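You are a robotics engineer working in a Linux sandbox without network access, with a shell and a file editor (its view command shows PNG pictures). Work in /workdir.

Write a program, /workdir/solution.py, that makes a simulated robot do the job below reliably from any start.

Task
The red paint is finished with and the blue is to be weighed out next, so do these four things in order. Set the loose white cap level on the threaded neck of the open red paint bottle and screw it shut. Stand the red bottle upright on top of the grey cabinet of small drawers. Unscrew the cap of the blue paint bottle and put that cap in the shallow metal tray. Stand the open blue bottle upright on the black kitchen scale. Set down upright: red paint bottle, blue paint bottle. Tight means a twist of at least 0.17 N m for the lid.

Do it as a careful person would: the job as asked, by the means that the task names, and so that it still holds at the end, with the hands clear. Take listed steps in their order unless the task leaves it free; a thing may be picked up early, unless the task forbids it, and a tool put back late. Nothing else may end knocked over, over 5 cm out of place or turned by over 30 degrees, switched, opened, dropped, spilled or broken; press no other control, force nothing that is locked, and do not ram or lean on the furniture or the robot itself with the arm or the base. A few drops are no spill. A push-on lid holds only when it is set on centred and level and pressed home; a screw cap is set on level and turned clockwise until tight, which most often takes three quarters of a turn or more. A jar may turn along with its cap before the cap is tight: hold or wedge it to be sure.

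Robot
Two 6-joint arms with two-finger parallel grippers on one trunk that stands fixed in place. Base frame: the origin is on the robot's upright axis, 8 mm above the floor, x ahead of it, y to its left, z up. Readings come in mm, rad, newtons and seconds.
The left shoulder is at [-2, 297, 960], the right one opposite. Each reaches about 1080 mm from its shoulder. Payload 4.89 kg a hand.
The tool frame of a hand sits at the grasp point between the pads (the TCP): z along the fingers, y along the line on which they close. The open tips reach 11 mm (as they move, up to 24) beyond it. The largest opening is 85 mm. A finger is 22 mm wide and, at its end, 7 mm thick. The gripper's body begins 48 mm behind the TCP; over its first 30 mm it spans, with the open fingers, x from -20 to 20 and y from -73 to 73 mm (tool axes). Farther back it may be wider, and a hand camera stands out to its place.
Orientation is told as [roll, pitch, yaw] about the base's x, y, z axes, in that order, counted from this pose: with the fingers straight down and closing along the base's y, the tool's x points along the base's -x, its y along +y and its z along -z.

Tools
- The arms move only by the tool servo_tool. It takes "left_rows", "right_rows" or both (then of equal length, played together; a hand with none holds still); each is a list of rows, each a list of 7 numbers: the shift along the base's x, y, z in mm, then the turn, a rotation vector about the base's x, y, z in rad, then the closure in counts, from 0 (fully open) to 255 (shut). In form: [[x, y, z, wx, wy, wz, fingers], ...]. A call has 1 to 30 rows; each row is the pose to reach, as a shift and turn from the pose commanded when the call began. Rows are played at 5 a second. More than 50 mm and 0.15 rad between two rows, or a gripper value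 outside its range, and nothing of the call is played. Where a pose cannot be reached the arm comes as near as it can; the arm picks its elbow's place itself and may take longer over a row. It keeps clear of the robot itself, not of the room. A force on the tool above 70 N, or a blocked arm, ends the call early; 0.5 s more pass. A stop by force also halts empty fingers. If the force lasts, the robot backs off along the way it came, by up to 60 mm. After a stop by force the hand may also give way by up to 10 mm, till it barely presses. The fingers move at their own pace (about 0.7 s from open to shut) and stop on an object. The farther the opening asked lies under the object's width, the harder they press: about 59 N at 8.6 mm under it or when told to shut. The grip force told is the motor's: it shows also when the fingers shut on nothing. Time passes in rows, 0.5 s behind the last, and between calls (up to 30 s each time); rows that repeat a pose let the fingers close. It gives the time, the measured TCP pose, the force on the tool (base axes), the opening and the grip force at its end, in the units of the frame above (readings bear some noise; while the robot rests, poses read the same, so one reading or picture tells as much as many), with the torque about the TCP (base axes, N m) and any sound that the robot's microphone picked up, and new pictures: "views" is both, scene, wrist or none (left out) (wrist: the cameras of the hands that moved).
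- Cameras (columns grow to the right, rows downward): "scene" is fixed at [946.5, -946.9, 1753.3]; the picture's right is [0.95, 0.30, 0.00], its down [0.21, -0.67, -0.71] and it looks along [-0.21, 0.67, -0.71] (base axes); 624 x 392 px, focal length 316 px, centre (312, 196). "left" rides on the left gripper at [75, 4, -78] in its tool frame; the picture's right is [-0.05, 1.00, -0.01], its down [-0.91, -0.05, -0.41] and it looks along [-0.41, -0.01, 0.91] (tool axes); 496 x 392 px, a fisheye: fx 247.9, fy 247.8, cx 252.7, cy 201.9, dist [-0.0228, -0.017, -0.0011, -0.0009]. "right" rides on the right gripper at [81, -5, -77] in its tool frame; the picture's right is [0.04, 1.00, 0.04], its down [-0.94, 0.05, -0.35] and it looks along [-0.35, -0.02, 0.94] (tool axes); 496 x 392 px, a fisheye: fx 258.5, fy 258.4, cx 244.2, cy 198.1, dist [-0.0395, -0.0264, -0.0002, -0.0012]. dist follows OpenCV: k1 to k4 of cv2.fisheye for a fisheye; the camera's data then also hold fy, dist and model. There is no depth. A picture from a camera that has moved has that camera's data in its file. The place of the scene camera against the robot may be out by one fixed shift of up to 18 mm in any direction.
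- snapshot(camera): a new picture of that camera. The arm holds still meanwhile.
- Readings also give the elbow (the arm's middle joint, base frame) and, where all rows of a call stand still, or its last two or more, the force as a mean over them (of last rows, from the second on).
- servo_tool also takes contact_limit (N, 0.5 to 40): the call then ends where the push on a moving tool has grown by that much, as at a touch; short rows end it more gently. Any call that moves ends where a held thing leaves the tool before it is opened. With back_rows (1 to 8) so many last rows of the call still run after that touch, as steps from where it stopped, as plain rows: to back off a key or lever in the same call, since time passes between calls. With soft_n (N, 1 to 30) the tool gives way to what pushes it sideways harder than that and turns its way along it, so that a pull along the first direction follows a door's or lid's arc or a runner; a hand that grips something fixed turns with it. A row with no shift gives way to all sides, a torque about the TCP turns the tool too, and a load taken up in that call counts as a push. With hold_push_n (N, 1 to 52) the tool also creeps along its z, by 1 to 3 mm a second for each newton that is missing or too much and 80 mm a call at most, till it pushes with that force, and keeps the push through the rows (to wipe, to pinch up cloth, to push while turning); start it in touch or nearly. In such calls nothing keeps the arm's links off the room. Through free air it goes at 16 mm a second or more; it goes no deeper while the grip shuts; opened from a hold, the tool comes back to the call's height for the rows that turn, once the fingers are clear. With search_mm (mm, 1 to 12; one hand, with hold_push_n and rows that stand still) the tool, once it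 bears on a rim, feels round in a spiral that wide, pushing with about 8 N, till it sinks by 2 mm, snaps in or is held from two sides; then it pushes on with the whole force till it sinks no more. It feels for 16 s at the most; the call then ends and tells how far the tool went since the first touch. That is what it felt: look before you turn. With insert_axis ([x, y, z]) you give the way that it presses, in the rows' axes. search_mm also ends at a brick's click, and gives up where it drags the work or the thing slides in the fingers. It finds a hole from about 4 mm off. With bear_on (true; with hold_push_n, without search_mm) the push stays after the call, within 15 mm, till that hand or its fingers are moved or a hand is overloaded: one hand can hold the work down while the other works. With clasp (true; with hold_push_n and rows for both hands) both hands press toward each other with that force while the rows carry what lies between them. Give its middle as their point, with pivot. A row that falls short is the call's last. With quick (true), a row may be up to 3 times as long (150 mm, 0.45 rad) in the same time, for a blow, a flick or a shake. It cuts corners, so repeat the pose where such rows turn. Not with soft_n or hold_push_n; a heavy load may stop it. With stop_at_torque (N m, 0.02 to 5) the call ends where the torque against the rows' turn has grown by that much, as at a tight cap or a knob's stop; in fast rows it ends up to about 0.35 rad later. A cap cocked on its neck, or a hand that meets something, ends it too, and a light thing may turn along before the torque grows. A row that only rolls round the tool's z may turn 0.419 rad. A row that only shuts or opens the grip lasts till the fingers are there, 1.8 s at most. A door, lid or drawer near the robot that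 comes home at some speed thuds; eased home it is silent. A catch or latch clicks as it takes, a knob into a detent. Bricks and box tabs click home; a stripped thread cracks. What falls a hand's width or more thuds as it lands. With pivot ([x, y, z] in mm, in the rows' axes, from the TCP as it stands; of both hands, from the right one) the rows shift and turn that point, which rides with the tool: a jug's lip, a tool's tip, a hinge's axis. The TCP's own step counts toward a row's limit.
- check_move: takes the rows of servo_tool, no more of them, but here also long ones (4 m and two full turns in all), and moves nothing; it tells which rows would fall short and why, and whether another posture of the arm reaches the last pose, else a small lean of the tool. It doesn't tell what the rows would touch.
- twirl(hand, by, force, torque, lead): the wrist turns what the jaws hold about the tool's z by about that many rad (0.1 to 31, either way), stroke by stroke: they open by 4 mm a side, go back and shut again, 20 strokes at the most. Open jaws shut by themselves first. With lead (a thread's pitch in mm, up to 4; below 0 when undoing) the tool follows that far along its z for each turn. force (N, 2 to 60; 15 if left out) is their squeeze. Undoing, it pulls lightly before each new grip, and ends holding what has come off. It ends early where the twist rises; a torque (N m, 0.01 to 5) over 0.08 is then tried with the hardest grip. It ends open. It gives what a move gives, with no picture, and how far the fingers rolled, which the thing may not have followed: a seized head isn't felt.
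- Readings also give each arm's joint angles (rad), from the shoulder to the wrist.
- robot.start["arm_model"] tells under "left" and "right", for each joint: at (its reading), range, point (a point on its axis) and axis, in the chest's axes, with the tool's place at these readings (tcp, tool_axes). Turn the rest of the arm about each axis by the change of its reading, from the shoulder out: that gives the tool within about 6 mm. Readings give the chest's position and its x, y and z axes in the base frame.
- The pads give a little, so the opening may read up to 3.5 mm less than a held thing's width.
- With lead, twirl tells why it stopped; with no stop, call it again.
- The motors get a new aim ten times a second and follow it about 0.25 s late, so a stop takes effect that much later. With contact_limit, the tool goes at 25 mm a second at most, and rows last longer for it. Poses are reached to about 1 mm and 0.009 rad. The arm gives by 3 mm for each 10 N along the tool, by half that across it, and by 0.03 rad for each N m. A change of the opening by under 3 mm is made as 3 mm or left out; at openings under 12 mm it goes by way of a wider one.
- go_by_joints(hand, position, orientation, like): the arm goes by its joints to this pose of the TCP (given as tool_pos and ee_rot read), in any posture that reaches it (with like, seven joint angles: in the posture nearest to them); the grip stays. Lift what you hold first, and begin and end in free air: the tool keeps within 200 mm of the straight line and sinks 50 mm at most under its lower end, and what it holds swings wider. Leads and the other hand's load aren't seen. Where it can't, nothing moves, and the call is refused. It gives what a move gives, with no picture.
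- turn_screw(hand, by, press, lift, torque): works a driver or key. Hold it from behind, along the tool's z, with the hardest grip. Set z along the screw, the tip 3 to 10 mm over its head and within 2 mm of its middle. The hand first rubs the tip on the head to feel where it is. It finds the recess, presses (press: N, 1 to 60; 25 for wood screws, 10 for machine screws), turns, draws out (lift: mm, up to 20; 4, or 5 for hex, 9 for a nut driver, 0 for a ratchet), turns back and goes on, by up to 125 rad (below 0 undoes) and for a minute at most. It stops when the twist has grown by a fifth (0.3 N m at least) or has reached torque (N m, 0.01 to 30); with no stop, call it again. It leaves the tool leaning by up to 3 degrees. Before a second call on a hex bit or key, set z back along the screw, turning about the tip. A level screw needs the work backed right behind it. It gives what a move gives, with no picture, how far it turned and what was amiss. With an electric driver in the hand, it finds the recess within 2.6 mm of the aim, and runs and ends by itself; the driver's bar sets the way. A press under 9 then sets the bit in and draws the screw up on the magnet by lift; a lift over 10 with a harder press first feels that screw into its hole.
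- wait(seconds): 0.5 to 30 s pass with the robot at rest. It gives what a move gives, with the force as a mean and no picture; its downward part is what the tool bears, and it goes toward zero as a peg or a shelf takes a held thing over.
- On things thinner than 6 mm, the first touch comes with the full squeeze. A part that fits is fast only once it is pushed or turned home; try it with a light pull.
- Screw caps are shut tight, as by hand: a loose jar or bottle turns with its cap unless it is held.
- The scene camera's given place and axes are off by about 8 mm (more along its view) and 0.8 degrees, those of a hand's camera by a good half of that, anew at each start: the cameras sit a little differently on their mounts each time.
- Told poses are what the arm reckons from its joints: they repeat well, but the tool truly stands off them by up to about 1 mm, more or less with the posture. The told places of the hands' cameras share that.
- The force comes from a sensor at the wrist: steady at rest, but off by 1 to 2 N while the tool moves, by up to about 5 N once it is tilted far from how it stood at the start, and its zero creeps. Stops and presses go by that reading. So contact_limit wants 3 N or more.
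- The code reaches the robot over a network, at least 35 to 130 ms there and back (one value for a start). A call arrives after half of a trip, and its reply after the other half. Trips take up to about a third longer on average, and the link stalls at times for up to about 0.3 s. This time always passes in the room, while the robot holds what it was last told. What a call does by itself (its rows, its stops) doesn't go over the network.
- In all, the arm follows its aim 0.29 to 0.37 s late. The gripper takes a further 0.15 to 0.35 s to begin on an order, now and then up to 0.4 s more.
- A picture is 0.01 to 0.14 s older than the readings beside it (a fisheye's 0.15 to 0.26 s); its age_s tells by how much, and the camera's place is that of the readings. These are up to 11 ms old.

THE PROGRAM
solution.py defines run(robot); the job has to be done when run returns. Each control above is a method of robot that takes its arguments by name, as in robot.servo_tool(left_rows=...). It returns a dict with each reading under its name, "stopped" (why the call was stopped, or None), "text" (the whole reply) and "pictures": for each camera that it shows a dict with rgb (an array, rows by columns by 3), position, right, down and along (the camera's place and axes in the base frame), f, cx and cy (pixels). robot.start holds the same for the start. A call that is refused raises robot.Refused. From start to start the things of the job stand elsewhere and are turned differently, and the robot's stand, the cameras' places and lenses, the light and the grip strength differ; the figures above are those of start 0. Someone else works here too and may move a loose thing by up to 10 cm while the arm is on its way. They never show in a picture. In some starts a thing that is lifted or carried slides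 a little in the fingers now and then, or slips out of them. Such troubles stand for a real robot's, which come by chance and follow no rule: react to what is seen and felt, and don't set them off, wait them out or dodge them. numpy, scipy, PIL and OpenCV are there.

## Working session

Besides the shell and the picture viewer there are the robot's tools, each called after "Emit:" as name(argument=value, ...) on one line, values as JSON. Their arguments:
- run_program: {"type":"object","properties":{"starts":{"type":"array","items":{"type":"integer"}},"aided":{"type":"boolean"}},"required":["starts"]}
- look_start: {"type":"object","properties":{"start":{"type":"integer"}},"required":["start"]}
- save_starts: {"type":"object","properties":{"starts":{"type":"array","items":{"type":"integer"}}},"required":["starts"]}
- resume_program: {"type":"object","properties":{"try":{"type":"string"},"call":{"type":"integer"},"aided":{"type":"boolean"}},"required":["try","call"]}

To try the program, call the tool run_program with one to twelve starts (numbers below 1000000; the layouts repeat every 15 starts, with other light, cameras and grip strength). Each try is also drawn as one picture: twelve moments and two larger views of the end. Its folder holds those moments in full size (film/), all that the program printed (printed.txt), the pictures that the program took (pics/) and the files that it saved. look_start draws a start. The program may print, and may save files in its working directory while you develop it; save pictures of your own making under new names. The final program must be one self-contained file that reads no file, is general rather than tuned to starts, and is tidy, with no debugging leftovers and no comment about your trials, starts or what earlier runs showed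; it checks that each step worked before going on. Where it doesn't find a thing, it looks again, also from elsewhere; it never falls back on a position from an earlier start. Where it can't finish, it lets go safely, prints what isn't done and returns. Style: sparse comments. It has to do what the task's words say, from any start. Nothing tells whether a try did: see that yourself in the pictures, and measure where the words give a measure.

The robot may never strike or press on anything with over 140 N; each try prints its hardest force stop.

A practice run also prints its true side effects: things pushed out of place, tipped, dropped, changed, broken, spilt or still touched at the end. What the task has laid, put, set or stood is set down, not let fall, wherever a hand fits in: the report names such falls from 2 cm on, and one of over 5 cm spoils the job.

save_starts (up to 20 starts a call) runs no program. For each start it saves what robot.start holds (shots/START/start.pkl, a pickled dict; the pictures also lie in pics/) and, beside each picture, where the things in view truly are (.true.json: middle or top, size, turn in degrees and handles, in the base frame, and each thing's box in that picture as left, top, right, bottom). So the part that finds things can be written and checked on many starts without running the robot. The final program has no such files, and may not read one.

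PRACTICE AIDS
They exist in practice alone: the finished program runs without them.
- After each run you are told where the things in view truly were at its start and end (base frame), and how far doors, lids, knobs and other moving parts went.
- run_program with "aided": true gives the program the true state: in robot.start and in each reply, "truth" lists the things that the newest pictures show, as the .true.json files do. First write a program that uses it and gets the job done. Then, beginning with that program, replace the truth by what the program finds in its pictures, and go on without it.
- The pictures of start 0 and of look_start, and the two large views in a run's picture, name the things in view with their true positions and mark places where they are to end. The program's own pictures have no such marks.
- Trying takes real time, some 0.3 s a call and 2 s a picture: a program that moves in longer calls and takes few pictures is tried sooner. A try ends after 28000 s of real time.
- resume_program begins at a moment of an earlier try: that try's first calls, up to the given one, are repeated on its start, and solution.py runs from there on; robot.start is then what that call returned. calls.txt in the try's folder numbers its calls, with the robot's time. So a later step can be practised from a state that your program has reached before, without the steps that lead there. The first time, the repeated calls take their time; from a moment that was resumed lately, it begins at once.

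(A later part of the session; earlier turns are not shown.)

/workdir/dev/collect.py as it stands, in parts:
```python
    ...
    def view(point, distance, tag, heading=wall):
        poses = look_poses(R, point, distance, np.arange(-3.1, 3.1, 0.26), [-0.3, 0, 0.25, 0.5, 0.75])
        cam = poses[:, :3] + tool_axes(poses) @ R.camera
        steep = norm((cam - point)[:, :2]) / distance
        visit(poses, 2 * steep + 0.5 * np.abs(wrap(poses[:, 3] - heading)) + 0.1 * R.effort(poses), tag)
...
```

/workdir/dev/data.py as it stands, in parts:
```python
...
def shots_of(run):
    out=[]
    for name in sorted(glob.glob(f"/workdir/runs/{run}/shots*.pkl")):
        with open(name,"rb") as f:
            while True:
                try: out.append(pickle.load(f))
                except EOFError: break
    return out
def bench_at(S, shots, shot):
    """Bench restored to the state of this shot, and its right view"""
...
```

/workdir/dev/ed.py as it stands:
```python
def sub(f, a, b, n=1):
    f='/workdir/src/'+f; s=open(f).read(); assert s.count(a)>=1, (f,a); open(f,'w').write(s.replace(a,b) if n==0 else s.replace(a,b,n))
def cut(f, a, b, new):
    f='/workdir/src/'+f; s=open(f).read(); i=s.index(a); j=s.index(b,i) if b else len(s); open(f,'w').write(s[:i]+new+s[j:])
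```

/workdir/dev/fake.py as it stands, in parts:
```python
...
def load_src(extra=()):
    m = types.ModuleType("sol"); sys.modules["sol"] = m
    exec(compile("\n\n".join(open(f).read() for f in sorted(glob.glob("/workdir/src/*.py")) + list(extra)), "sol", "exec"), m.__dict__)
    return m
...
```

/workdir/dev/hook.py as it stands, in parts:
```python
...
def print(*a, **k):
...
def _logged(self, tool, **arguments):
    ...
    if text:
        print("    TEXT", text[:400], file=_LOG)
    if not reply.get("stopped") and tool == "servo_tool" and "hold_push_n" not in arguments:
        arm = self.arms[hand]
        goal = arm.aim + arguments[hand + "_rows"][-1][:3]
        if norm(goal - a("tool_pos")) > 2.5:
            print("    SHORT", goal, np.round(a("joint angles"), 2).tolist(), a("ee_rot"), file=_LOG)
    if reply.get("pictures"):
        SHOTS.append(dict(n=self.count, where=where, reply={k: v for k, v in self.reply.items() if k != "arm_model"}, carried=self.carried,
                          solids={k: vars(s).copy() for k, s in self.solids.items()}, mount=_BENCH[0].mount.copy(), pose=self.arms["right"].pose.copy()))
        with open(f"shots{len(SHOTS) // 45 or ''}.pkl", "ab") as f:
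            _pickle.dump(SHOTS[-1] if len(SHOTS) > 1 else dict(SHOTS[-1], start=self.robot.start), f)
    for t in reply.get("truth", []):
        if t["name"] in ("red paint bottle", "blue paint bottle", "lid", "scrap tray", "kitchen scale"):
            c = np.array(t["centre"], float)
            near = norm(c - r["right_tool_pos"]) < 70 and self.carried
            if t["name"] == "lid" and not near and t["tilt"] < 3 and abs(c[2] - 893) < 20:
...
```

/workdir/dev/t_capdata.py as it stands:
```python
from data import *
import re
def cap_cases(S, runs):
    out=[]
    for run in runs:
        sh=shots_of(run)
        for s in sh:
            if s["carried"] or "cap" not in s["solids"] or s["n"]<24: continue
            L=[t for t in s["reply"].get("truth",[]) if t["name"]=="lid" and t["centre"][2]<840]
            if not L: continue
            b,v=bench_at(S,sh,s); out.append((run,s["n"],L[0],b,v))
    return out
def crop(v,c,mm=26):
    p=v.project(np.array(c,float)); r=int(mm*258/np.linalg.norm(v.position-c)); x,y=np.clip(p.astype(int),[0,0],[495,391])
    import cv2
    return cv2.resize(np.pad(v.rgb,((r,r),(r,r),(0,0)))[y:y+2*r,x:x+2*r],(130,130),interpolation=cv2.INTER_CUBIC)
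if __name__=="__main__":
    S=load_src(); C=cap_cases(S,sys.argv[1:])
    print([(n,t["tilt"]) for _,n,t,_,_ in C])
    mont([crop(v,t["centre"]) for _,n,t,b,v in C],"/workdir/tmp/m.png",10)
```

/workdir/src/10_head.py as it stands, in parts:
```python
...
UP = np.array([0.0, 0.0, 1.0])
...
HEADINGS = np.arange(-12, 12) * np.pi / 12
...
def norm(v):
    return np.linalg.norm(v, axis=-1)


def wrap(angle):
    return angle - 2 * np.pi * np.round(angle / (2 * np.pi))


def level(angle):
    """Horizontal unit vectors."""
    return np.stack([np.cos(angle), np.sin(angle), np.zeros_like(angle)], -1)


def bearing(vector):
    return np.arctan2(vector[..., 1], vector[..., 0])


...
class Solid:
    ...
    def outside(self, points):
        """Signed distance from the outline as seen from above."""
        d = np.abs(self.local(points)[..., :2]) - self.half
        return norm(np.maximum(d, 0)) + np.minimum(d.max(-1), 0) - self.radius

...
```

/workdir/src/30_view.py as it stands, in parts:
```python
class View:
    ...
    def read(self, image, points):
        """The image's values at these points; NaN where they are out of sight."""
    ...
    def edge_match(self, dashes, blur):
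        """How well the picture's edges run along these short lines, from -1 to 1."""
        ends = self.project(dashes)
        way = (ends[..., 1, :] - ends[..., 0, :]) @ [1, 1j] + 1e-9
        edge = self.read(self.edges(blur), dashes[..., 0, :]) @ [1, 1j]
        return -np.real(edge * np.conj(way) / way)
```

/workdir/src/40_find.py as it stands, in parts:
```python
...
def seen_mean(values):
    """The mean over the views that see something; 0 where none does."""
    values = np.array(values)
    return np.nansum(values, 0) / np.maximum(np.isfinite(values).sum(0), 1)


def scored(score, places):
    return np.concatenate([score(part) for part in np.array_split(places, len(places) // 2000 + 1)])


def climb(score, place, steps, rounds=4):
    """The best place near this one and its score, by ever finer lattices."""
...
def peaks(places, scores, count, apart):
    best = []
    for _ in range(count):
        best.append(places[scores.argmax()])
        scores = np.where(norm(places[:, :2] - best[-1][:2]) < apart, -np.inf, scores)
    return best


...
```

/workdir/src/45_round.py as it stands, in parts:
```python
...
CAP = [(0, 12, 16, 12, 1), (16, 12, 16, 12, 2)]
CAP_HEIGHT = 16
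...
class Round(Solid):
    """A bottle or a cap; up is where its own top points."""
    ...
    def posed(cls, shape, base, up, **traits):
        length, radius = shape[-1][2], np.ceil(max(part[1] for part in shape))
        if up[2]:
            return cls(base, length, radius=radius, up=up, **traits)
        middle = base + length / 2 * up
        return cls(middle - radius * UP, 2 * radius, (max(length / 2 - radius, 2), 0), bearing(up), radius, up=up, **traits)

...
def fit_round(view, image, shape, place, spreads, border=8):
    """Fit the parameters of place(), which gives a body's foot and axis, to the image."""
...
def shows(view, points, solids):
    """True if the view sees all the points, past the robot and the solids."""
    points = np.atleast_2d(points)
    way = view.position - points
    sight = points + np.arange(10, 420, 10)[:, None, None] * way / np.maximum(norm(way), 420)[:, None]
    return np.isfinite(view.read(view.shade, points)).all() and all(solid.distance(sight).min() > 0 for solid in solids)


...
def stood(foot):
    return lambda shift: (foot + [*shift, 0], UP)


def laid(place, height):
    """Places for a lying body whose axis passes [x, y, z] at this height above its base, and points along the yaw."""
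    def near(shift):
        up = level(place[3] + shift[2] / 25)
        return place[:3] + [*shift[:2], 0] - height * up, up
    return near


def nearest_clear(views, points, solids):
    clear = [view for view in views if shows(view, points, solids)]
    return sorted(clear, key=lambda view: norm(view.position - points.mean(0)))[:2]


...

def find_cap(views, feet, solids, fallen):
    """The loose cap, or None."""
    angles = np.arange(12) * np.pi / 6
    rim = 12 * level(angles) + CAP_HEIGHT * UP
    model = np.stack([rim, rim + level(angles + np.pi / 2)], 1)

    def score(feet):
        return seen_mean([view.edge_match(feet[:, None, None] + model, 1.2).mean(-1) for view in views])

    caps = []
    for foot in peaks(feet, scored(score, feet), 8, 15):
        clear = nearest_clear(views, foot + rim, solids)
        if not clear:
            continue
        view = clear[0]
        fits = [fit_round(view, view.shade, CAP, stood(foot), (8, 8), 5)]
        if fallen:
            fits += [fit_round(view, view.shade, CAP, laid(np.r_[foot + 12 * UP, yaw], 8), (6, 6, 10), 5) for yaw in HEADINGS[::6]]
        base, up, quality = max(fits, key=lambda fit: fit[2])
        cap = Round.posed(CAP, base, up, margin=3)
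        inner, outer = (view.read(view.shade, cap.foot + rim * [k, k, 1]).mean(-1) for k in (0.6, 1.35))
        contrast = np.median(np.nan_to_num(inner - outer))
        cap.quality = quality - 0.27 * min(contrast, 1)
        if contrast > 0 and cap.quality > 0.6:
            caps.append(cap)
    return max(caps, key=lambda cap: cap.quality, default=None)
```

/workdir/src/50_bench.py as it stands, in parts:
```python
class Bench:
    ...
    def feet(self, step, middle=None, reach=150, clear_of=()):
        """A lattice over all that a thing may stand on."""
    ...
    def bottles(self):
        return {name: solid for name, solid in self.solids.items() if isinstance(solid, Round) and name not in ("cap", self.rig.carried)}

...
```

View /workdir/tmp/m.png

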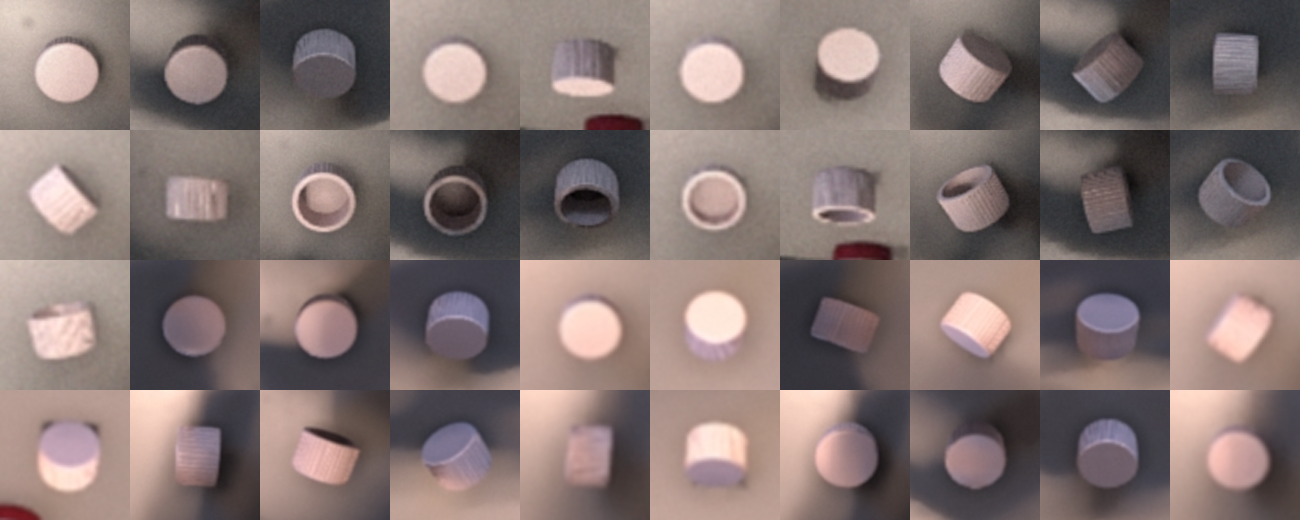

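```bash
cd /workdir/dev; cat > t_cap2.py <<'EOF'
from t_capdata import *
import time
S=load_src(); C=cap_cases(S,["021_start0","021_start7"]); UP=S.UP
SH=[(0,12,16,12,1),(0,12,0,12,2),(-.01,9.3,-.01,9.3,3),(16.01,9.3,16.01,9.3,3),(16,12,16,12,2)]
for run,n,t,b,v in C:
    foot=np.r_[np.array(t["centre"][:2])+[2,-2],b.top]; t0=time.time()
    fs=[S.fit_round(v,v.shade,SH,S.stood(foot),(8,8),5)]
    fl=[S.fit_round(v,v.shade,SH,S.laid(np.r_[foot+12*UP,y],8),(5,5,8),5) for y in np.arange(4)*np.pi/4]
    out=[]
    for base,up,q in (fs[0],max(fl,key=lambda f:f[2])):
        mid=base+8*up; sight=(v.position-mid)/S.norm(v.position-mid); f=np.sign(sight@up)
        across=np.linalg.svd(up[None])[2][1:]; circ=S.level(np.arange(24)*np.pi/12)[:,:2]@across
        rim,inn=(v.read(v.shade,mid+8*f*up+r*circ).mean(-1) for r in (10.6,7.5))
        out.append(f"q{q:.2f} e{S.norm((mid-t['centre'])[:2]):.1f} yaw{np.degrees(S.bearing(up))%180:4.0f} cos{abs(sight@up):.2f} hole{np.mean(rim-inn):5.2f} {np.percentile(rim-inn,75):5.2f}")
    print(n,t["tilt"],*out,sep=" | ")
EOF
python3 t_cap2.py
```

```text
25 | 0 | q0.89 e0.4 yaw   0 cos0.97 hole-0.02  0.01 | q0.74 e0.6 yaw  31 cos0.26 hole-0.23 -0.03
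27 | 0 | q0.86 e0.8 yaw   0 cos0.94 hole-0.03  0.00 | q0.70 e1.3 yaw 124 cos0.28 hole-0.32 -0.14
29 | 0 | q0.84 e1.3 yaw   0 cos0.74 hole-0.05  0.01 | q0.76 e6.2 yaw 100 cos0.67 hole-0.23 -0.09
31 | 0 | q0.97 e1.3 yaw   0 cos0.97 hole-0.04 -0.02 | q0.88 e1.2 yaw  26 cos0.21 hole-0.20 -0.02
34 | 0 | q0.68 e3.4 yaw   0 cos0.30 hole-0.08 -0.04 | q0.56 e26.2 yaw  31 cos0.84 hole-0.20 -0.03
36 | 0 | q0.97 e1.7 yaw   0 cos0.97 hole-0.04 -0.01 | q0.89 e1.5 yaw  44 cos0.22 hole-0.20 -0.03
39 | 0 | q0.94 e0.7 yaw   0 cos0.87 hole-0.05 -0.00 | q0.66 e3.4 yaw 126 cos0.31 hole-0.27 -0.10
53 | 90 | q0.75 e3.3 yaw   0 cos0.87 hole-0.32 -0.08 | q0.89 e0.9 yaw  16 cos0.44 hole 0.02  0.10
55 | 90 | q0.44 e3.2 yaw   0 cos0.93 hole-0.33 -0.10 | q0.72 e1.1 yaw  15 cos0.24 hole-0.01  0.06
57 | 90 | q0.64 e10.9 yaw   0 cos0.77 hole-0.54 -0.13 | q0.80 e2.3 yaw  18 cos0.04 hole 0.01  0.05
59 | 90 | q0.68 e3.1 yaw   0 cos0.97 hole-0.23 -0.03 | q0.97 e0.8 yaw  15 cos0.19 hole 0.12  0.16
63 | 90 | q0.81 e2.5 yaw   0 cos1.00 hole-0.24 -0.13 | q0.90 e1.1 yaw  14 cos0.04 hole-0.03 -0.00
76 | 180 | q0.60 e0.9 yaw   0 cos0.94 hole 0.41  0.65 | q0.43 e1.0 yaw  25 cos0.35 hole-0.28 -0.01
78 | 180 | q0.13 e14.5 yaw   0 cos0.93 hole 0.02  0.08 | q0.35 e9.9 yaw  49 cos0.05 hole 0.02  0.09
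80 | 180 | q0.66 e2.9 yaw   0 cos0.74 hole 0.58  1.16 | q0.58 e6.9 yaw 101 cos0.72 hole 0.63  0.94
82 | 180 | q0.74 e2.1 yaw   0 cos0.97 hole 0.29  0.41 | q0.57 e1.7 yaw  44 cos0.24 hole-0.17  0.01
84 | 180 | q0.40 e4.7 yaw   0 cos0.30 hole 0.35  0.40 | q0.37 e12.5 yaw   6 cos0.51 hole-0.05 -0.00
97 | 90 | q0.63 e3.7 yaw   0 cos0.87 hole-0.41 -0.10 | q0.74 e1.5 yaw  77 cos0.42 hole 0.15  0.50
99 | 90 | q0.55 e2.9 yaw   0 cos0.93 hole-0.40 -0.09 | q0.81 e0.6 yaw  76 cos0.12 hole 0.01  0.06
101 | 90 | q0.40 e8.2 yaw   0 cos0.75 hole 0.01  0.02 | q0.63 e2.4 yaw  77 cos0.62 hole 0.26  0.41
103 | 90 | q0.82 e2.2 yaw   0 cos0.97 hole-0.19 -0.06 | q0.90 e2.5 yaw  77 cos0.25 hole 0.05  0.16
25 | 0 | q0.90 e0.7 yaw   0 cos1.00 hole-0.00  0.03 | q0.61 e0.9 yaw  70 cos0.01 hole-0.21 -0.00
27 | 0 | q0.82 e0.5 yaw   0 cos0.97 hole-0.07 -0.03 | q0.72 e0.6 yaw  97 cos0.23 hole-0.23 -0.01
30 | 0 | q0.86 e1.0 yaw   0 cos0.74 hole-0.04  0.02 | q0.82 e3.9 yaw  72 cos0.67 hole-0.19 -0.07
32 | 0 | q0.96 e0.9 yaw   0 cos0.97 hole-0.07 -0.04 | q0.88 e0.9 yaw 164 cos0.21 hole-0.17 -0.04
37 | 0 | q0.98 e0.8 yaw   0 cos0.86 hole-0.03 -0.02 | q0.84 e0.9 yaw 146 cos0.28 hole-0.10 -0.00
50 | 90 | q0.64 e3.4 yaw   0 cos1.00 hole-0.34 -0.01 | q0.85 e0.9 yaw  75 cos0.01 hole-0.02  0.02
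52 | 90 | q0.84 e0.4 yaw   0 cos0.95 hole-0.09 -0.04 | q0.91 e0.5 yaw  74 cos0.27 hole-0.06  0.03
55 | 90 | q0.82 e8.6 yaw   0 cos0.77 hole-0.16 -0.02 | q0.85 e0.5 yaw  75 cos0.68 hole-0.00  0.05
57 | 90 | q0.86 e1.2 yaw   0 cos0.97 hole-0.19 -0.07 | q0.91 e0.6 yaw  75 cos0.13 hole-0.02 -0.01
60 | 90 | q0.84 e7.5 yaw   0 cos0.57 hole-0.10 -0.06 | q0.77 e2.3 yaw  76 cos0.82 hole-0.08  0.03
72 | 90 | q0.52 e1.2 yaw   0 cos0.97 hole-0.30 -0.06 | q0.70 e0.3 yaw 105 cos0.01 hole-0.04 -0.01
74 | 90 | q0.58 e3.1 yaw   0 cos0.97 hole-0.21 -0.04 | q0.92 e0.5 yaw 106 cos0.23 hole 0.42  0.54
76 | 90 | q0.53 e6.7 yaw   0 cos0.76 hole-0.04 -0.00 | q0.73 e1.0 yaw 100 cos0.62 hole-0.00  0.02
78 | 90 | q0.69 e1.7 yaw   0 cos0.97 hole-0.26 -0.06 | q0.82 e2.5 yaw 112 cos0.02 hole 0.03  0.05
82 | 90 | q0.84 e4.0 yaw   0 cos0.85 hole-0.15 -0.06 | q0.95 e0.6 yaw 106 cos0.53 hole 0.02  0.07
95 | 0 | q0.74 e1.1 yaw   0 cos0.97 hole-0.01  0.03 | q0.65 e1.3 yaw  18 cos0.24 hole-0.11 -0.00
97 | 0 | q0.87 e1.4 yaw   0 cos0.92 hole-0.06 -0.01 | q0.74 e3.8 yaw 131 cos0.40 hole-0.02  0.06
99 | 0 | q0.90 e0.7 yaw   0 cos0.79 hole-0.06  0.01 | q0.86 e5.1 yaw  78 cos0.61 hole-0.25 -0.08
101 | 0 | q0.87 e0.7 yaw   0 cos0.97 hole-0.10  0.00 | q0.80 e0.6 yaw 156 cos0.19 hole-0.20 -0.05
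```

```bash
cd /workdir/dev; cat > t_cap3.py <<'EOF'
from t_capdata import *
import time
S=load_src(); UP=S.UP; norm=S.norm; level=S.level
def unit(v): return v/norm(v)[...,None]
def cap_edges(view, middles, axes):
    """outline dashes, and those round the mouth"""
    sight=unit(view.position-middles)
    axes=axes*np.where((sight*axes).sum(-1,keepdims=True)<0,-1,1)
    side=unit(np.cross(axes,sight)+1e-6); front=np.cross(side,axes)
    def arc(angles,r,h):
        c,s=np.cos(angles)[:,None],np.sin(angles)[:,None]
        p=middles[:,None]+h*axes[:,None]+r*(c*front[:,None]+s*side[:,None])
        return np.stack([p,p-s*front[:,None]+c*side[:,None]],2)
    full=np.arange(16)*np.pi/8
    flanks=np.concatenate([arc(np.array([-.5,.5])*np.pi,12,h)[:,:,:1] for h in (-4,0,4)],1)
    return arc(full,12,8),arc(np.arange(-3,4)*np.pi/8,12,-8),np.concatenate([flanks,flanks+axes[:,None,None]],2),arc(full,9.3,8),(sight*axes).sum(-1)
def scorer(view,lying,blur,detail=False):
    def score(places):
        axes=level(places[:,3]) if lying else 0*places[:,:3]+UP
        near,far,flank,mouth,cos=cap_edges(view,places[:,:3],axes)
        m=[np.nan_to_num(view.edge_match(d,blur)) for d in (near,far,flank,mouth)]
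        w=np.sqrt(1-cos**2)
        s=(m[0].sum(1)+m[1].sum(1)+w*m[2].sum(1))/(23+6*w)
        return (s,m[3].mean(1),cos) if detail else s
    return score
if __name__=="__main__":
  C=cap_cases(S,["021_start0","021_start7"])
  for run,n,t,b,v in C:
    foot=np.r_[np.array(t["centre"][:2])+[2,-2],b.top]; t0=time.time(); out=[]
    for lying in (0,1):
        sc=scorer(v,lying,0.7)
        fits=[S.climb(sc,np.r_[foot+(12 if lying else 8)*UP,y],(2,2,0,0.15*lying),4) for y in (np.arange(4)*np.pi/4 if lying else [0])]
        p,q=max(fits,key=lambda f:f[1]); _,mouth,cos=scorer(v,lying,0.7,True)(p[None])
        out.append(f"q{q:.2f} e{norm((p[:3]-t['centre'])[:2]):.1f} yaw{np.degrees(p[3])%180:4.0f} cos{cos[0]:.2f} mouth{mouth[0]:5.2f}")
    print(n,t["tilt"],*out,round(time.time()-t0,2),sep=" | ")
EOF
python3 t_cap3.py
```

```text
25 | 0 | q0.59 e0.4 yaw   0 cos0.97 mouth 0.07 | q0.27 e0.5 yaw  39 cos0.25 mouth 0.15 | 0.06
27 | 0 | q0.66 e0.6 yaw   0 cos0.94 mouth 0.08 | q0.28 e1.8 yaw 122 cos0.28 mouth 0.19 | 0.05
29 | 0 | q0.48 e2.1 yaw   0 cos0.74 mouth 0.08 | q0.31 e5.6 yaw 106 cos0.68 mouth 0.14 | 0.05
31 | 0 | q0.57 e1.3 yaw   0 cos0.97 mouth 0.30 | q0.27 e1.1 yaw  47 cos0.25 mouth 0.18 | 0.05
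34 | 0 | q0.49 e2.3 yaw   0 cos0.30 mouth 0.44 | q0.31 e8.9 yaw  61 cos0.96 mouth-0.03 | 0.05
36 | 0 | q0.56 e1.6 yaw   0 cos0.97 mouth 0.30 | q0.28 e1.1 yaw  69 cos0.26 mouth 0.17 | 0.05
39 | 0 | q0.60 e0.8 yaw   0 cos0.86 mouth 0.25 | q0.35 e2.6 yaw 170 cos0.49 mouth 0.19 | 0.05
53 | 90 | q0.30 e1.5 yaw   0 cos0.87 mouth 0.04 | q0.55 e0.6 yaw  13 cos0.43 mouth 0.24 | 0.05
55 | 90 | q0.22 e4.2 yaw   0 cos0.93 mouth 0.06 | q0.48 e0.4 yaw  16 cos0.24 mouth 0.31 | 0.05
57 | 90 | q0.21 e9.3 yaw   0 cos0.76 mouth 0.05 | q0.53 e1.8 yaw  18 cos0.05 mouth 0.67 | 0.05
59 | 90 | q0.35 e1.0 yaw   0 cos0.97 mouth 0.15 | q0.47 e0.6 yaw  16 cos0.19 mouth 0.43 | 0.05
63 | 90 | q0.33 e3.8 yaw   0 cos1.00 mouth 0.08 | q0.44 e0.8 yaw  14 cos0.04 mouth 0.44 | 0.05
76 | 180 | q0.58 e0.8 yaw   0 cos0.94 mouth 0.54 | q0.28 e3.2 yaw  39 cos0.34 mouth 0.07 | 0.05
78 | 180 | q0.67 e0.9 yaw   0 cos0.94 mouth 0.66 | q0.35 e2.1 yaw 161 cos0.33 mouth 0.20 | 0.05
80 | 180 | q0.53 e1.6 yaw   0 cos0.73 mouth 0.47 | q0.39 e5.8 yaw 106 cos0.68 mouth 0.22 | 0.05
82 | 180 | q0.54 e1.8 yaw   0 cos0.97 mouth 0.47 | q0.29 e2.2 yaw  56 cos0.25 mouth 0.22 | 0.05
84 | 180 | q0.39 e4.1 yaw   0 cos0.30 mouth 0.39 | q0.26 e9.3 yaw  62 cos0.96 mouth 0.06 | 0.05
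97 | 90 | q0.30 e1.8 yaw   0 cos0.87 mouth 0.11 | q0.52 e1.1 yaw  76 cos0.43 mouth 0.47 | 0.05
99 | 90 | q0.24 e2.5 yaw   0 cos0.94 mouth 0.02 | q0.56 e1.0 yaw  74 cos0.11 mouth 0.62 | 0.05
101 | 90 | q0.23 e2.0 yaw   0 cos0.72 mouth-0.00 | q0.50 e3.1 yaw  70 cos0.57 mouth 0.37 | 0.05
103 | 90 | q0.36 e2.5 yaw   0 cos0.97 mouth 0.19 | q0.38 e2.4 yaw  72 cos0.25 mouth 0.29 | 0.05
25 | 0 | q0.64 e0.8 yaw   0 cos1.00 mouth 0.06 | q0.15 e1.6 yaw  98 cos0.00 mouth 0.15 | 0.05
27 | 0 | q0.62 e0.2 yaw   0 cos0.97 mouth 0.10 | q0.31 e1.8 yaw 145 cos0.18 mouth 0.19 | 0.05
30 | 0 | q0.51 e0.4 yaw   0 cos0.74 mouth 0.16 | q0.36 e3.7 yaw  71 cos0.67 mouth 0.25 | 0.05
32 | 0 | q0.54 e0.8 yaw   0 cos0.97 mouth 0.35 | q0.27 e1.2 yaw  18 cos0.25 mouth 0.17 | 0.05
37 | 0 | q0.54 e1.1 yaw   0 cos0.86 mouth 0.25 | q0.27 e1.5 yaw  96 cos0.51 mouth-0.01 | 0.05
50 | 90 | q0.29 e3.0 yaw   0 cos1.00 mouth 0.04 | q0.48 e0.8 yaw  75 cos0.01 mouth 0.58 | 0.05
52 | 90 | q0.34 e0.6 yaw   0 cos0.95 mouth 0.10 | q0.46 e0.6 yaw  74 cos0.27 mouth 0.38 | 0.05
55 | 90 | q0.35 e3.3 yaw   0 cos0.73 mouth-0.00 | q0.56 e0.5 yaw  76 cos0.68 mouth 0.27 | 0.05
57 | 90 | q0.31 e3.3 yaw   0 cos0.97 mouth 0.24 | q0.39 e0.4 yaw  76 cos0.12 mouth 0.38 | 0.05
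60 | 90 | q0.22 e0.7 yaw   0 cos0.58 mouth-0.01 | q0.38 e1.0 yaw  66 cos0.81 mouth 0.24 | 0.05
72 | 90 | q0.24 e2.2 yaw   0 cos0.97 mouth 0.09 | q0.41 e0.8 yaw 108 cos0.00 mouth 0.65 | 0.05
74 | 90 | q0.25 e0.6 yaw   0 cos0.97 mouth 0.18 | q0.53 e0.5 yaw 107 cos0.23 mouth 0.61 | 0.05
76 | 90 | q0.19 e6.4 yaw   0 cos0.76 mouth 0.03 | q0.37 e0.4 yaw 105 cos0.59 mouth 0.33 | 0.05
78 | 90 | q0.30 e2.0 yaw   0 cos0.97 mouth 0.23 | q0.44 e1.0 yaw 107 cos0.00 mouth 0.67 | 0.05
82 | 90 | q0.34 e2.9 yaw   0 cos0.85 mouth 0.23 | q0.37 e0.9 yaw 106 cos0.53 mouth 0.26 | 0.05
95 | 0 | q0.44 e0.8 yaw   0 cos0.97 mouth 0.03 | q0.25 e3.4 yaw  77 cos0.10 mouth 0.19 | 0.05
97 | 0 | q0.56 e0.8 yaw   0 cos0.91 mouth 0.16 | q0.31 e2.4 yaw 132 cos0.43 mouth 0.18 | 0.05
99 | 0 | q0.56 e1.1 yaw   0 cos0.79 mouth 0.20 | q0.41 e4.6 yaw  82 cos0.61 mouth 0.26 | 0.05
101 | 0 | q0.45 e0.6 yaw   0 cos0.97 mouth 0.31 | q0.22 e3.0 yaw 129 cos0.09 mouth 0.41 | 0.05
```

```bash
cd /workdir/dev; cat t_cap.py; cat t_cal.py | head -40
```

```text
from data import *
import sys
S=load_src()
def cands(views, feet, solids):
    angles = np.arange(12) * np.pi / 6
    rim = 12 * S.level(angles) + 16 * S.UP
    model = np.stack([rim, rim + S.level(angles + np.pi / 2)], 1)
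    score=lambda feet: S.seen_mean([view.edge_match(feet[:, None, None] + model, 1.2).mean(-1) for view in views])
    for foot in S.peaks(feet, S.scored(score, feet), 8, 15):
        clear = [view for view in views if S.shows(view, foot + rim, solids)]
        if clear:
            view = min(clear, key=lambda view: S.norm(view.position - foot))
            f,_,q=S.fit_round([(view, view.shade)], S.CAP, S.stood(foot), (8, 8), 5)
            yield view,f,q
def feats(v,f):
    px=S.norm(v.position-f)/v.focal[0]
    a=S.level(np.arange(16)*np.pi/8); g=v.shade.mean(-1)
    w=max(2.5,1.6*px)
    inner=v.read(g,f+(12-w)*a+16*S.UP); outer=v.read(g,f+(12+w)*a+16*S.UP)
    top=v.read(g,f+np.vstack([3*a,6*a])+16*S.UP); far=v.read(g,f+np.vstack([30*a,40*a]))
    d=np.sort(inner-outer)
    return [px,d[1],d[4],d[8],np.std(top),np.mean(top)-np.nanmedian(far)]
rows=[]
for run in sorted(glob.glob("/workdir/runs/01[6-9]_*/shots.pkl")):
    run=run.split("/")[-2]; sh=shots_of(run)
    for s in sh:
        if "counter" not in s["solids"] or "scale" not in s["solids"]: continue
        b,v=bench_at(S,sh,s)
        lids=[np.array(t["centre"]) for t in s["reply"]["truth"] if t["name"]=="lid"]
        tall=[b.solids["cabinet"]]+[S.replace(x,radius=21) for x in b.bottles().values()]
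        for v,f,q in cands([v], b.feet(4,None,clear_of=("cabinet","tray",*b.bottles())), tall):
            true=any(S.norm(l-f-8*S.UP)<12 for l in lids)
            if true or q>0.5: rows.append((true,q,*feats(v,f),run,s["n"],f.round()))
pickle.dump(rows,open("/workdir/tmp/caprows.pkl","wb"))
T=np.array([r[1:8] for r in rows if r[0]]); F=np.array([r[1:8] for r in rows if not r[0]])
print(len(T),len(F))
for n,X in (("true",T),("false",F)): print(n); print(np.nanpercentile(X,[0,5,50,95,100],axis=0))
for r in sorted([r for r in rows if r[0]],key=lambda r:r[1])[:6]: print("T",np.array(r[1:8]),r[8:])
for r in sorted([r for r in rows if not r[0]],key=lambda r:-r[3])[:8]: print("F",np.array(r[1:8]),r[8:])
import sys; sys.path.insert(0,'dev')
from data import *
import cv2, warnings, time; warnings.simplefilter('ignore')
from scipy.optimize import least_squares
S=load_src(); D=datasets()
M={}
for s,d in D.items():
    mount=np.zeros(6)
    first,vs=views_of(S,d,mount); T=d['truth']; cab=true_cab(S,T); row=[]
    true=np.array(T['lid0']['centre'])-8*S.UP; foot=true.copy()
    views=[v for t,v in vs if t=="cap"]
    for it in range(2):
        fits=[S.fit_round([(v,np.log(v.rgb+15))],S.CAP,lambda p:(foot+[*p,0],S.UP),[8,8],5) for v in views]
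        px=[v.project(f[0]+14*S.UP) for v,f in zip(views,fits)]
        def res(p):
            mount[:]=p[3:]
            return np.r_[np.ravel([v.project(p[:3]+14*S.UP)-q for v,q in zip(views,px)])/0.35, p[3:6]/2.5,p[6:]/0.005]
        r=least_squares(res,np.r_[foot,mount],x_scale=[1]*6+[.002]*3); res(r.x); foot=r.x[:3]
    cov=np.sqrt(np.diag(np.linalg.inv(r.jac.T@r.jac)))
    for c,shape in (('red',S.BOTTLE),('blue',S.CAPPED_BOTTLE)):
        b=np.array(T[c+' paint bottle']['centre'])-49*S.UP
        v=dict(vs)[c]; pm=paint_of(S,v,cab,b)
        f,a,q=S.fit_round([(v,pm)],shape,lambda p:(b+[*p,0],S.UP),[8,8])
        away=(b-v.position)*[1,1,0]; away/=S.norm(away)
        row.append('%s %.2f'%(np.array([(f-b)@away,np.cross(away,f-b)[2]]),q))
    print(s,foot-true,mount[:3],np.degrees(mount[3:]),'rms %.2f'%(0.35*np.sqrt((r.fun[:8]**2).mean())),'minq %.2f'%min(f[2] for f in fits),*row)
    M[s]=mount.copy()
print(cov)
pickle.dump(M,open('tmp/mounts.pkl','wb'))
```

```bash
cd /workdir/dev; cat > t_cap4.py <<'EOF'
from t_cap3 import *
from multiprocessing import Pool
def cands(view, feet, solids):
    angles = np.arange(12) * np.pi / 6
    rim = 11.5 * S.level(angles) + 14 * S.UP
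    model = np.stack([rim, rim + S.level(angles + np.pi / 2)], 1)
    score=lambda feet: S.seen_mean([view.edge_match(feet[:, None, None] + model, 1.5).mean(-1)])
    for k,foot in enumerate(S.peaks(feet, S.scored(score, feet), 8, 20)):
        if S.shows(view, foot + rim, solids):
            fits=[(*S.climb(scorer(view,lying,0.7),np.r_[foot+(12 if lying else 8)*UP,y],(2,2,0,0.15*lying),5),lying) for lying,y in [(0,0)]+[(1,y) for y in np.arange(4)*np.pi/4]]
            yield (k,*max(fits,key=lambda f:f[1]))
def feats(v,p):
    sight=unit(v.position-p); across=np.linalg.svd(sight[None])[2][1:]; circ=level(np.arange(16)*np.pi/8)[:,:2]@across
    g=v.shade.mean(-1)
    inner=v.read(g,p+np.vstack([3*circ,7*circ])); outer=v.read(g,p+19*circ)
    return [norm(v.position-p),np.percentile(inner,80)-np.nanmedian(outer),sight[2]]
def job(run):
    rows=[]; sh=shots_of(run)
    if "arm_model" not in sh[0]["start"]: return rows
    for s in sh:
        if "counter" not in s["solids"] or s["carried"]=="cap": continue
        b,v=bench_at(S,sh,s)
        last=next(x for x in sh if "scale" in x["solids"] and "blue" in x["solids"])
        if "blue" not in b.solids:
            b2,_=bench_at(S,sh,last); b.solids.update(b2.solids)
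        lids=[t for t in s["reply"]["truth"] if t["name"]=="lid" and t["centre"][2]<840 and b.solids["tray"].outside(np.array(t["centre"]))>0]
        tall=[b.solids["cabinet"]]+[S.replace(x,radius=21) for x in b.bottles().values()]
        got=False
        for k,p,q,lying in cands(v, b.feet(4,None,clear_of=("cabinet","tray",*b.bottles())), tall):
            t=[l for l in lids if norm(l["centre"]-p[:3])<16]; got|=bool(t)
            if not t and lids and norm(lids[0]["centre"]-p[:3])<35: continue
            rows.append((bool(t),q,*feats(v,p[:3]),lying,t[0]["tilt"] if t else -1,k,run,s["n"],p.round()))
        if lids and not got and S.shows(v,lids[0]["centre"]+13*level(np.arange(6.)),tall): rows.append((True,0,norm(v.position-lids[0]["centre"]),0,0,0,lids[0]["tilt"],9,run,s["n"],0))
    return rows
if __name__=="__main__":
    with Pool(2) as p: rows=sum(p.map(job,[r.split("/")[-2] for r in sorted(glob.glob("/workdir/runs/0*/shots.pkl"))],1),[])
    pickle.dump(rows,open("/workdir/tmp/caprows.pkl","wb"))
    T=np.array([r[1:8] for r in rows if r[0]]); F=np.array([r[1:8] for r in rows if not r[0]])
    print(len(T),len(F),"q dist contrast sightz lying tilt k")
    for n,X in (("true",T),("false",F)): print(n); print(np.nanpercentile(X,[0,5,50,95,100],axis=0))
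    for r in sorted([r for r in rows if r[0]],key=lambda r:r[1])[:12]: print("T",np.array(r[1:8]),r[8:])
    for r in sorted([r for r in rows if not r[0] and r[3]>0],key=lambda r:-r[1])[:12]: print("F",np.array(r[1:8]),r[8:])
    print("wrong state",[(r[8:10],round(r[2])) for r in rows if r[0] and r[5]!=(r[6]==90)])
EOF
export OMP_NUM_THREADS=1; time python3 t_cap4.py 2>&1 | grep -v Warn
```

```text
multiprocessing.pool.RemoteTraceback: 
"""
Traceback (most recent call last):
  File "/workdir/dev/t_cap4.py", line 22, in job
    b,v=bench_at(S,sh,s)
        ~~~~~~~~^^^^^^^^
  File "/workdir/dev/data.py", line 50, in bench_at
    rig=S.Rig(Fake(shots[0]["start"])); b=S.Bench(rig)
  File "sol", line 406, in __init__
  File "sol", line 142, in __init__
KeyError: 'left'
"""

The above exception was the direct cause of the following exception:

Traceback (most recent call last):
  File "/workdir/dev/t_cap4.py", line 36, in <module>
    with Pool(2) as p: rows=sum(p.map(job,[r.split("/")[-2] for r in sorted(glob.glob("/workdir/runs/0*/shots.pkl"))],1),[])
                                ~~~~~^^^^^^^^^^^^^^^^^^^^^^^^^^^^^^^^^^^^^^^^^^^^^^^^^^^^^^^^^^^^^^^^^^^^^^^^^^^^^^^^^^^
KeyError: 'left'
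real	1m7.069s
user	2m6.698s
sys	0m1.024s
```

```bash
cd /workdir/dev; sed -i 's/if "arm_model" not in sh\[0\]\["start"\]: return rows/if "left" not in sh[0]["start"]["pictures"]: return rows/' t_cap4.py; export OMP_NUM_THREADS=1; time python3 t_cap4.py 2>&1 | grep -v Warn
```

```text
149 1511 q dist contrast sightz lying tilt k
true
[[  0.   124.75  -0.02   0.     0.     0.     0.  ]
 [  0.24 144.16   0.02   0.41   0.     0.     0.  ]
 [  0.56 253.87   0.38   0.97   0.     0.     0.  ]
 [  0.66 325.03   0.57   1.     1.    90.     7.  ]
 [  0.7  447.09   0.82   1.     1.   180.     9.  ]]
false
[[   0.01  120.51   -0.94    0.11    0.     -1.      0.  ]
 [   0.11  206.79   -0.37    0.23    0.     -1.      0.  ]
 [   0.24  425.17    0.11    0.64    0.     -1.      4.  ]
 [   0.49  795.59    1.11    0.98    1.     -1.      7.  ]
 [   0.66 1015.67    1.43    1.      1.     -1.      7.  ]]
T [  0.   238.38   0.     0.     0.     0.     9.  ] ('016_start3', 13, 0)
T [  0.   141.22   0.     0.     0.    90.     9.  ] ('021_start0', 53, 0)
T [  0.   225.65   0.     0.     0.   180.     9.  ] ('021_start0', 84, 0)
T [  0.   141.46   0.     0.     0.    90.     9.  ] ('021_start0', 97, 0)
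T [  0.   142.05   0.     0.     0.    90.     9.  ] ('021_start7', 50, 0)
T [  0.   142.38   0.     0.     0.    90.     9.  ] ('021_start7', 72, 0)
T [  0.   153.06   0.     0.     0.    90.     9.  ] ('021_start7', 76, 0)
T [  0.17 160.04  -0.02   0.74   1.     0.     7.  ] ('021_start7', 99, array([ 449., -479.,  816.,    2.]))
T [  0.34 221.97   0.17   0.58   1.    90.     7.  ] ('021_start7', 60, array([ 419., -346.,  816.,    1.]))
T [  0.35 223.49   0.37   0.88   0.     0.     1.  ] ('016_start1', 21, array([511., -58., 808.,   0.]))
T [  0.37 224.87   0.41   0.85   1.    90.     1.  ] ('021_start7', 82, array([ 447., -492.,  816.,    2.]))
T [  0.38 257.87   0.1    1.     0.     0.     1.  ] ('017_start9', 42, array([562., -65., 815.,   0.]))
F [  0.66 438.37   0.5    1.     0.    -1.     0.  ] ('018_start5', 5, array([ 379., -336.,  809.,    0.]))
F [  0.66 396.72   1.06   0.98   0.    -1.     0.  ] ('016_start2', 186, array([ 436., -796.,  831.,    0.]))
F [  0.66 418.94   1.43   1.     0.    -1.     0.  ] ('021_start7', 7, array([ 413., -647.,  820.,    0.]))
F [  0.66 326.76   0.48   0.91   0.    -1.     1.  ] ('016_start2', 21, array([ 381., -343.,  813.,    0.]))
F [  0.63 305.23   0.42   0.97   0.    -1.     0.  ] ('016_start1', 19, array([511., -52., 808.,   0.]))
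F [  0.62 450.72   0.4    1.     0.    -1.     1.  ] ('016_start2', 7, array([ 384., -345.,  806.,    0.]))
F [  0.62 444.24   0.42   1.     0.    -1.     0.  ] ('016_start2', 69, array([ 381., -343.,  813.,    0.]))
F [  0.61 167.58   0.67   0.71   1.    -1.     2.  ] ('016_start1', 27, array([363.,  -1., 812.,   1.]))
F [  0.6  571.99   0.48   0.94   0.    -1.     1.  ] ('016_start2', 190, array([ 754., -800.,  813.,    0.]))
F [  0.59 209.21   0.25   1.     1.    -1.     4.  ] ('016_start3', 17, array([ 502., -100.,  791.,    1.]))
F [  0.58 436.87   0.42   0.99   0.    -1.     0.  ] ('021_start7', 5, array([ 395., -330.,  802.,    0.]))
F [  0.56 215.71   0.85   0.89   1.    -1.     3.  ] ('018_start5', 168, array([  436., -1000.,   836.,     2.]))
wrong state [(('021_start0', 53), 141), (('021_start0', 97), 141), (('021_start7', 50), 142), (('021_start7', 60), 232), (('021_start7', 72), 142), (('021_start7', 76), 153), (('021_start7', 99), 160)]
real	1m7.729s
user	2m7.674s
sys	0m1.147s
```

```bash
cd /workdir/dev && python3 - <<'EOF'
from ed import *
sub('10_head.py','def wrap(angle)','''def unit(v):
    return v / norm(v)[..., None]


def wrap(angle)''')
cut('45_round.py','def find_cap(',None,'''def find_cap(views, feet, solids):
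    """The loose cap, standing on its mouth, or None."""
    angles = np.arange(12) * np.pi / 6
    rim = 12 * level(angles) + CAP_HEIGHT * UP
    model = np.stack([rim, rim + level(angles + np.pi / 2)], 1)

    def score(feet):
        return seen_mean([view.edge_match(feet[:, None, None] + model, 1.2).mean(-1) for view in views])

    caps = []
    for foot in peaks(feet, scored(score, feet), 8, 15):
        for view in nearest_clear(views, foot + rim, solids)[:1]:
            foot, _, quality = fit_round(view, view.shade, CAP, stood(foot), (8, 8), 5)
            inner, outer = (view.read(view.shade, foot + rim * [k, k, 1]).mean(-1) for k in (0.6, 1.35))
            contrast = np.median(np.nan_to_num(inner - outer))
            quality -= 0.27 * min(contrast, 1)
            if contrast > 0 and quality > 0.6:
                caps.append(Round.posed(CAP, foot, UP, margin=3, quality=quality))
    return max(caps, key=lambda cap: cap.quality, default=None)


def cap_outline(view, middles, axes):
    """The five stretches of edge that caps with these middles and axes show to the view."""
    sight = unit(view.position - middles)[:, None, None]
    axes = axes[:, None, None] * np.copysign(1, (sight * axes[:, None, None]).sum(-1, keepdims=True))
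    side = unit(np.cross(axes, sight) + 1e-6)
    front, k = np.cross(side, axes), np.linspace(-1, 1, 7)[:, None]
    angles = np.array([k, k + np.pi, k, 0 * k + np.pi / 2, 0 * k - np.pi / 2])
    heights = np.array([0 * k + 8, 0 * k + 8, 0 * k - 8, 5 * k, 5 * k])
    outward = np.cos(angles) * front + np.sin(angles) * side
    points = middles[:, None, None] + heights * axes + 12 * outward
    return np.stack([points, points + np.cross(np.where(np.abs(heights) < 8, sight, axes), outward)], -2)


def ring_shade(view, middles, axes, radius):
    across = unit(np.cross(axes, [0.6, 0.5, 0.62]))
    circle = np.moveaxis(level(HEADINGS[::2])[:, :2] @ np.stack([across, np.cross(axes, across)], -2), -2, 0)
    return view.read(view.shade, middles + radius * circle).mean(-1)


def find_fallen_cap(views, feet, solids, known):
    """The loose cap, whichever way it lies, or None."""
    def brightness(view, middles):
        sight = unit(view.position - middles)
        steps = np.sort(ring_shade(view, middles, sight, 6), 0)[-4] - ring_shade(view, middles, sight, 19)
        return np.clip(np.sort(steps, 0)[2], -1, 0.3)

    def score(places):
        axes = level(places[:, 3]) if lying else np.tile(UP, (len(places), 1))
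        seen = seen_mean([view.edge_match(cap_outline(view, places[:, :3], axes), blur) for view in clear]).mean(-1)
        return np.sqrt(np.maximum(seen, 0)).mean(-1) ** 2

    caps = []
    for foot in peaks(feet, seen_mean([brightness(view, feet + 12 * UP) for view in views]), 12, 20):
        clear = nearest_clear(views, foot + 12 * UP[None], solids)
        for lying, yaw in [(0, 0), *product([1], HEADINGS[:12:3])] if clear else []:
            blur = 1.5
            place = climb(score, np.r_[foot + (12 if lying else 8) * UP, yaw], (4, 4, 0, 0), 1)[0]
            blur = 0.7
            place, quality = climb(score, place, (1.5, 1.5, 0, 0.15 * lying))
            caps.append((place, quality, lying, float(seen_mean([brightness(view, place[None, :3]) for view in clear])[0])))
    return caps
''')
EOF
cat > t_cap4.py <<'EOF'
from t_capdata import *
from multiprocessing import Pool
import warnings; warnings.simplefilter("ignore")
S=load_src(); UP=S.UP; norm=S.norm; level=S.level
def job(run):
    rows=[]; sh=shots_of(run)
    if "left" not in sh[0]["start"]["pictures"]: return rows
    last=next(x for x in sh if "scale" in x["solids"] and "blue" in x["solids"])
    for s in sh:
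        if "counter" not in s["solids"] or s["carried"]: continue
        b,v=bench_at(S,sh,s)
        if "blue" not in b.solids:
            b2,_=bench_at(S,sh,last); b.solids.update(b2.solids)
        lids=[t for t in s["reply"]["truth"] if t["name"]=="lid" and t["centre"][2]<840]
        if not lids and "cap" in b.solids: lids=[dict(centre=b.solids["cap"].foot+8*UP,tilt=0)]
        tall=[b.solids["cabinet"]]+[S.replace(x,radius=21) for x in b.bottles().values()]
        caps=S.find_fallen_cap([v], b.feet(4,None,clear_of=("cabinet","tray",*b.bottles())), tall,None)
        caps.sort(key=lambda c:-c[1]); keep=[]
        for c in caps:
            if all(norm(c[0][:3]-k[0][:3])>30 for k in keep): keep.append(c)
        got=False
        for p,q,lying,br in keep:
            t=[l for l in lids if norm(l["centre"]-p[:3])<22]; got|=bool(t)
            rows.append((bool(t),q,norm(v.position-p[:3]),br,lying,t[0]["tilt"] if t else -1,b.solids["scale"].outside(p[:3]),b.solids["counter"].outside(p[:3]),run,s["n"],p.round()))
        if lids and not got and b.solids["tray"].outside(np.array(lids[0]["centre"]))>0 and S.shows(v,lids[0]["centre"]+20*level(np.arange(6.)),tall): rows.append((True,0,norm(v.position-lids[0]["centre"]),0,0,lids[0]["tilt"],9,0,run,s["n"],0))
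    return rows
if __name__=="__main__":
    with Pool(2) as p: rows=sum(p.map(job,[r.split("/")[-2] for r in sorted(glob.glob("/workdir/runs/0*/shots.pkl"))],1),[])
    pickle.dump(rows,open("/workdir/tmp/caprows.pkl","wb"))
    T=np.array([r[1:8] for r in rows if r[0]]); F=np.array([r[1:8] for r in rows if not r[0]])
    print(len(T),len(F),"q dist bright lying tilt scale counter")
    for n,X in (("true",T),("false",F)): print(n); print(np.nanpercentile(X,[0,5,50,95,100],axis=0))
    for r in sorted([r for r in rows if r[0]],key=lambda r:r[1]+r[3])[:14]: print("T",np.array(r[1:8]),r[8:])
    for r in sorted([r for r in rows if not r[0] and r[6]>12],key=lambda r:-r[1]-r[3])[:8]: print("F",np.array(r[1:8]),r[8:])
    for r in sorted([r for r in rows if not r[0] and r[6]<12],key=lambda r:-r[1]-r[3])[:6]: print("Fs",np.array(r[1:8]),r[8:])
    print("wrong state",[(r[8:10],round(r[2])) for r in rows if r[0] and r[1] and r[4]!=(r[5]==90)])
EOF
export OMP_NUM_THREADS=1; time python3 t_cap4.py 2>&1 | grep -v Warn
```

```text
189 1593 q dist bright lying tilt scale counter
true
[[   0.    140.14   -0.09    0.      0.      9.   -160.09]
 [   0.    149.62    0.      0.      0.      9.   -158.48]
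 [   0.51  269.19    0.29    0.      0.    343.15  -81.08]
 [   0.65  555.03    0.3     1.     90.    459.02    0.  ]
 [   0.7   775.98    0.3     1.    180.    465.11    0.  ]]
false
[[   0.01  115.02   -1.      0.     -1.    -80.08 -209.92]
 [   0.05  192.52   -0.82    0.     -1.    -35.73 -192.75]
 [   0.17  365.81    0.      1.     -1.     46.85  -83.96]
 [   0.45  691.43    0.3     1.     -1.    550.33   -5.37]
 [   0.66  992.73    0.3     1.     -1.    614.59    9.44]]
T [  0.   448.68   0.     0.     0.     9.     0.  ] ('016_start1', 5, 0)
T [  0.   268.87   0.     0.     0.     9.     0.  ] ('016_start1', 11, 0)
T [  0.   261.44   0.     0.     0.     9.     0.  ] ('016_start2', 51, 0)
T [  0.   261.41   0.     0.     0.     9.     0.  ] ('016_start2', 55, 0)
T [  0.   260.98   0.     0.     0.     9.     0.  ] ('016_start2', 59, 0)
T [  0.   261.08   0.     0.     0.     9.     0.  ] ('016_start2', 63, 0)
T [  0.  458.5   0.    0.    0.    9.    0. ] ('016_start3', 5, 0)
T [  0.   264.61   0.     0.     0.     9.     0.  ] ('016_start3', 11, 0)
T [  0.   448.42   0.     0.     0.     9.     0.  ] ('016_start3', 56, 0)
T [  0.   448.71   0.     0.     0.     9.     0.  ] ('016_start3', 68, 0)
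T [  0.   448.61   0.     0.     0.     9.     0.  ] ('016_start3', 78, 0)
T [  0.   448.77   0.     0.     0.     9.     0.  ] ('016_start3', 88, 0)
T [  0.   448.82   0.     0.     0.     9.     0.  ] ('016_start3', 98, 0)
T [  0. 447.   0.   0.   0.   9.   0.] ('017_start4', 5, 0)
F [  0.6  572.1    0.3    0.    -1.   183.8   -9.43] ('016_start2', 190, array([ 754., -800.,  813.,    0.]))
F [  0.52 244.38   0.3    1.    -1.   555.82  -4.72] ('016_start1', 68, array([354.,   0., 812.,  -2.]))
F [  0.5  243.87   0.3    1.    -1.   555.19  -4.57] ('016_start1', 31, array([354.,  -0., 812.,  -2.]))
F [  0.47 292.15   0.3    1.    -1.    48.44 -64.59] ('021_start7', 25, array([ 407., -588.,  816.,   -3.]))
F [  0.44 199.21   0.3    0.    -1.   165.79 -92.26] ('021_start7', 37, array([ 431., -466.,  812.,    0.]))
F [  0.56 268.59   0.14   1.    -1.   560.07 -13.33] ('016_start1', 17, array([353.,   2., 802.,  -2.]))
F [   0.39  748.1     0.3     1.     -1.    372.1  -119.94] ('017_start6', 9, array([527.,  30., 800.,  -1.]))
F [  0.53 270.78   0.15   1.    -1.   496.29 -11.02] ('017_start4', 17, array([372., -42., 806.,  -3.]))
Fs [  0.66 418.95   0.3    0.    -1.   -13.15 -74.6 ] ('021_start7', 7, array([ 413., -647.,  820.,    0.]))
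Fs [  0.64 396.82   0.3    0.    -1.   -37.23 -92.84] ('016_start2', 186, array([ 435., -796.,  831.,    0.]))
Fs [   0.59  386.29    0.3     1.     -1.    -23.93 -149.43] ('016_start2', 186, array([ 494., -825.,  835.,   -0.]))
Fs [   0.59  390.71    0.3     0.     -1.    -25.81 -106.17] ('018_start5', 155, array([  438., -1003.,   832.,     0.]))
Fs [   0.58  529.87    0.3     1.     -1.    -26.48 -151.09] ('016_start2', 190, array([ 496., -823.,  835.,   -3.]))
Fs [   0.56  440.14    0.3     1.     -1.    -24.13 -141.41] ('016_start1', 132, array([ 998., -426.,  830.,   -2.]))
wrong state [(('017_start6', 9), 776), (('018_start5', 28), 545), (('021_start7', 76), 155), (('021_start7', 95), 143)]
real	1m6.530s
user	2m0.593s
sys	0m3.033s
```

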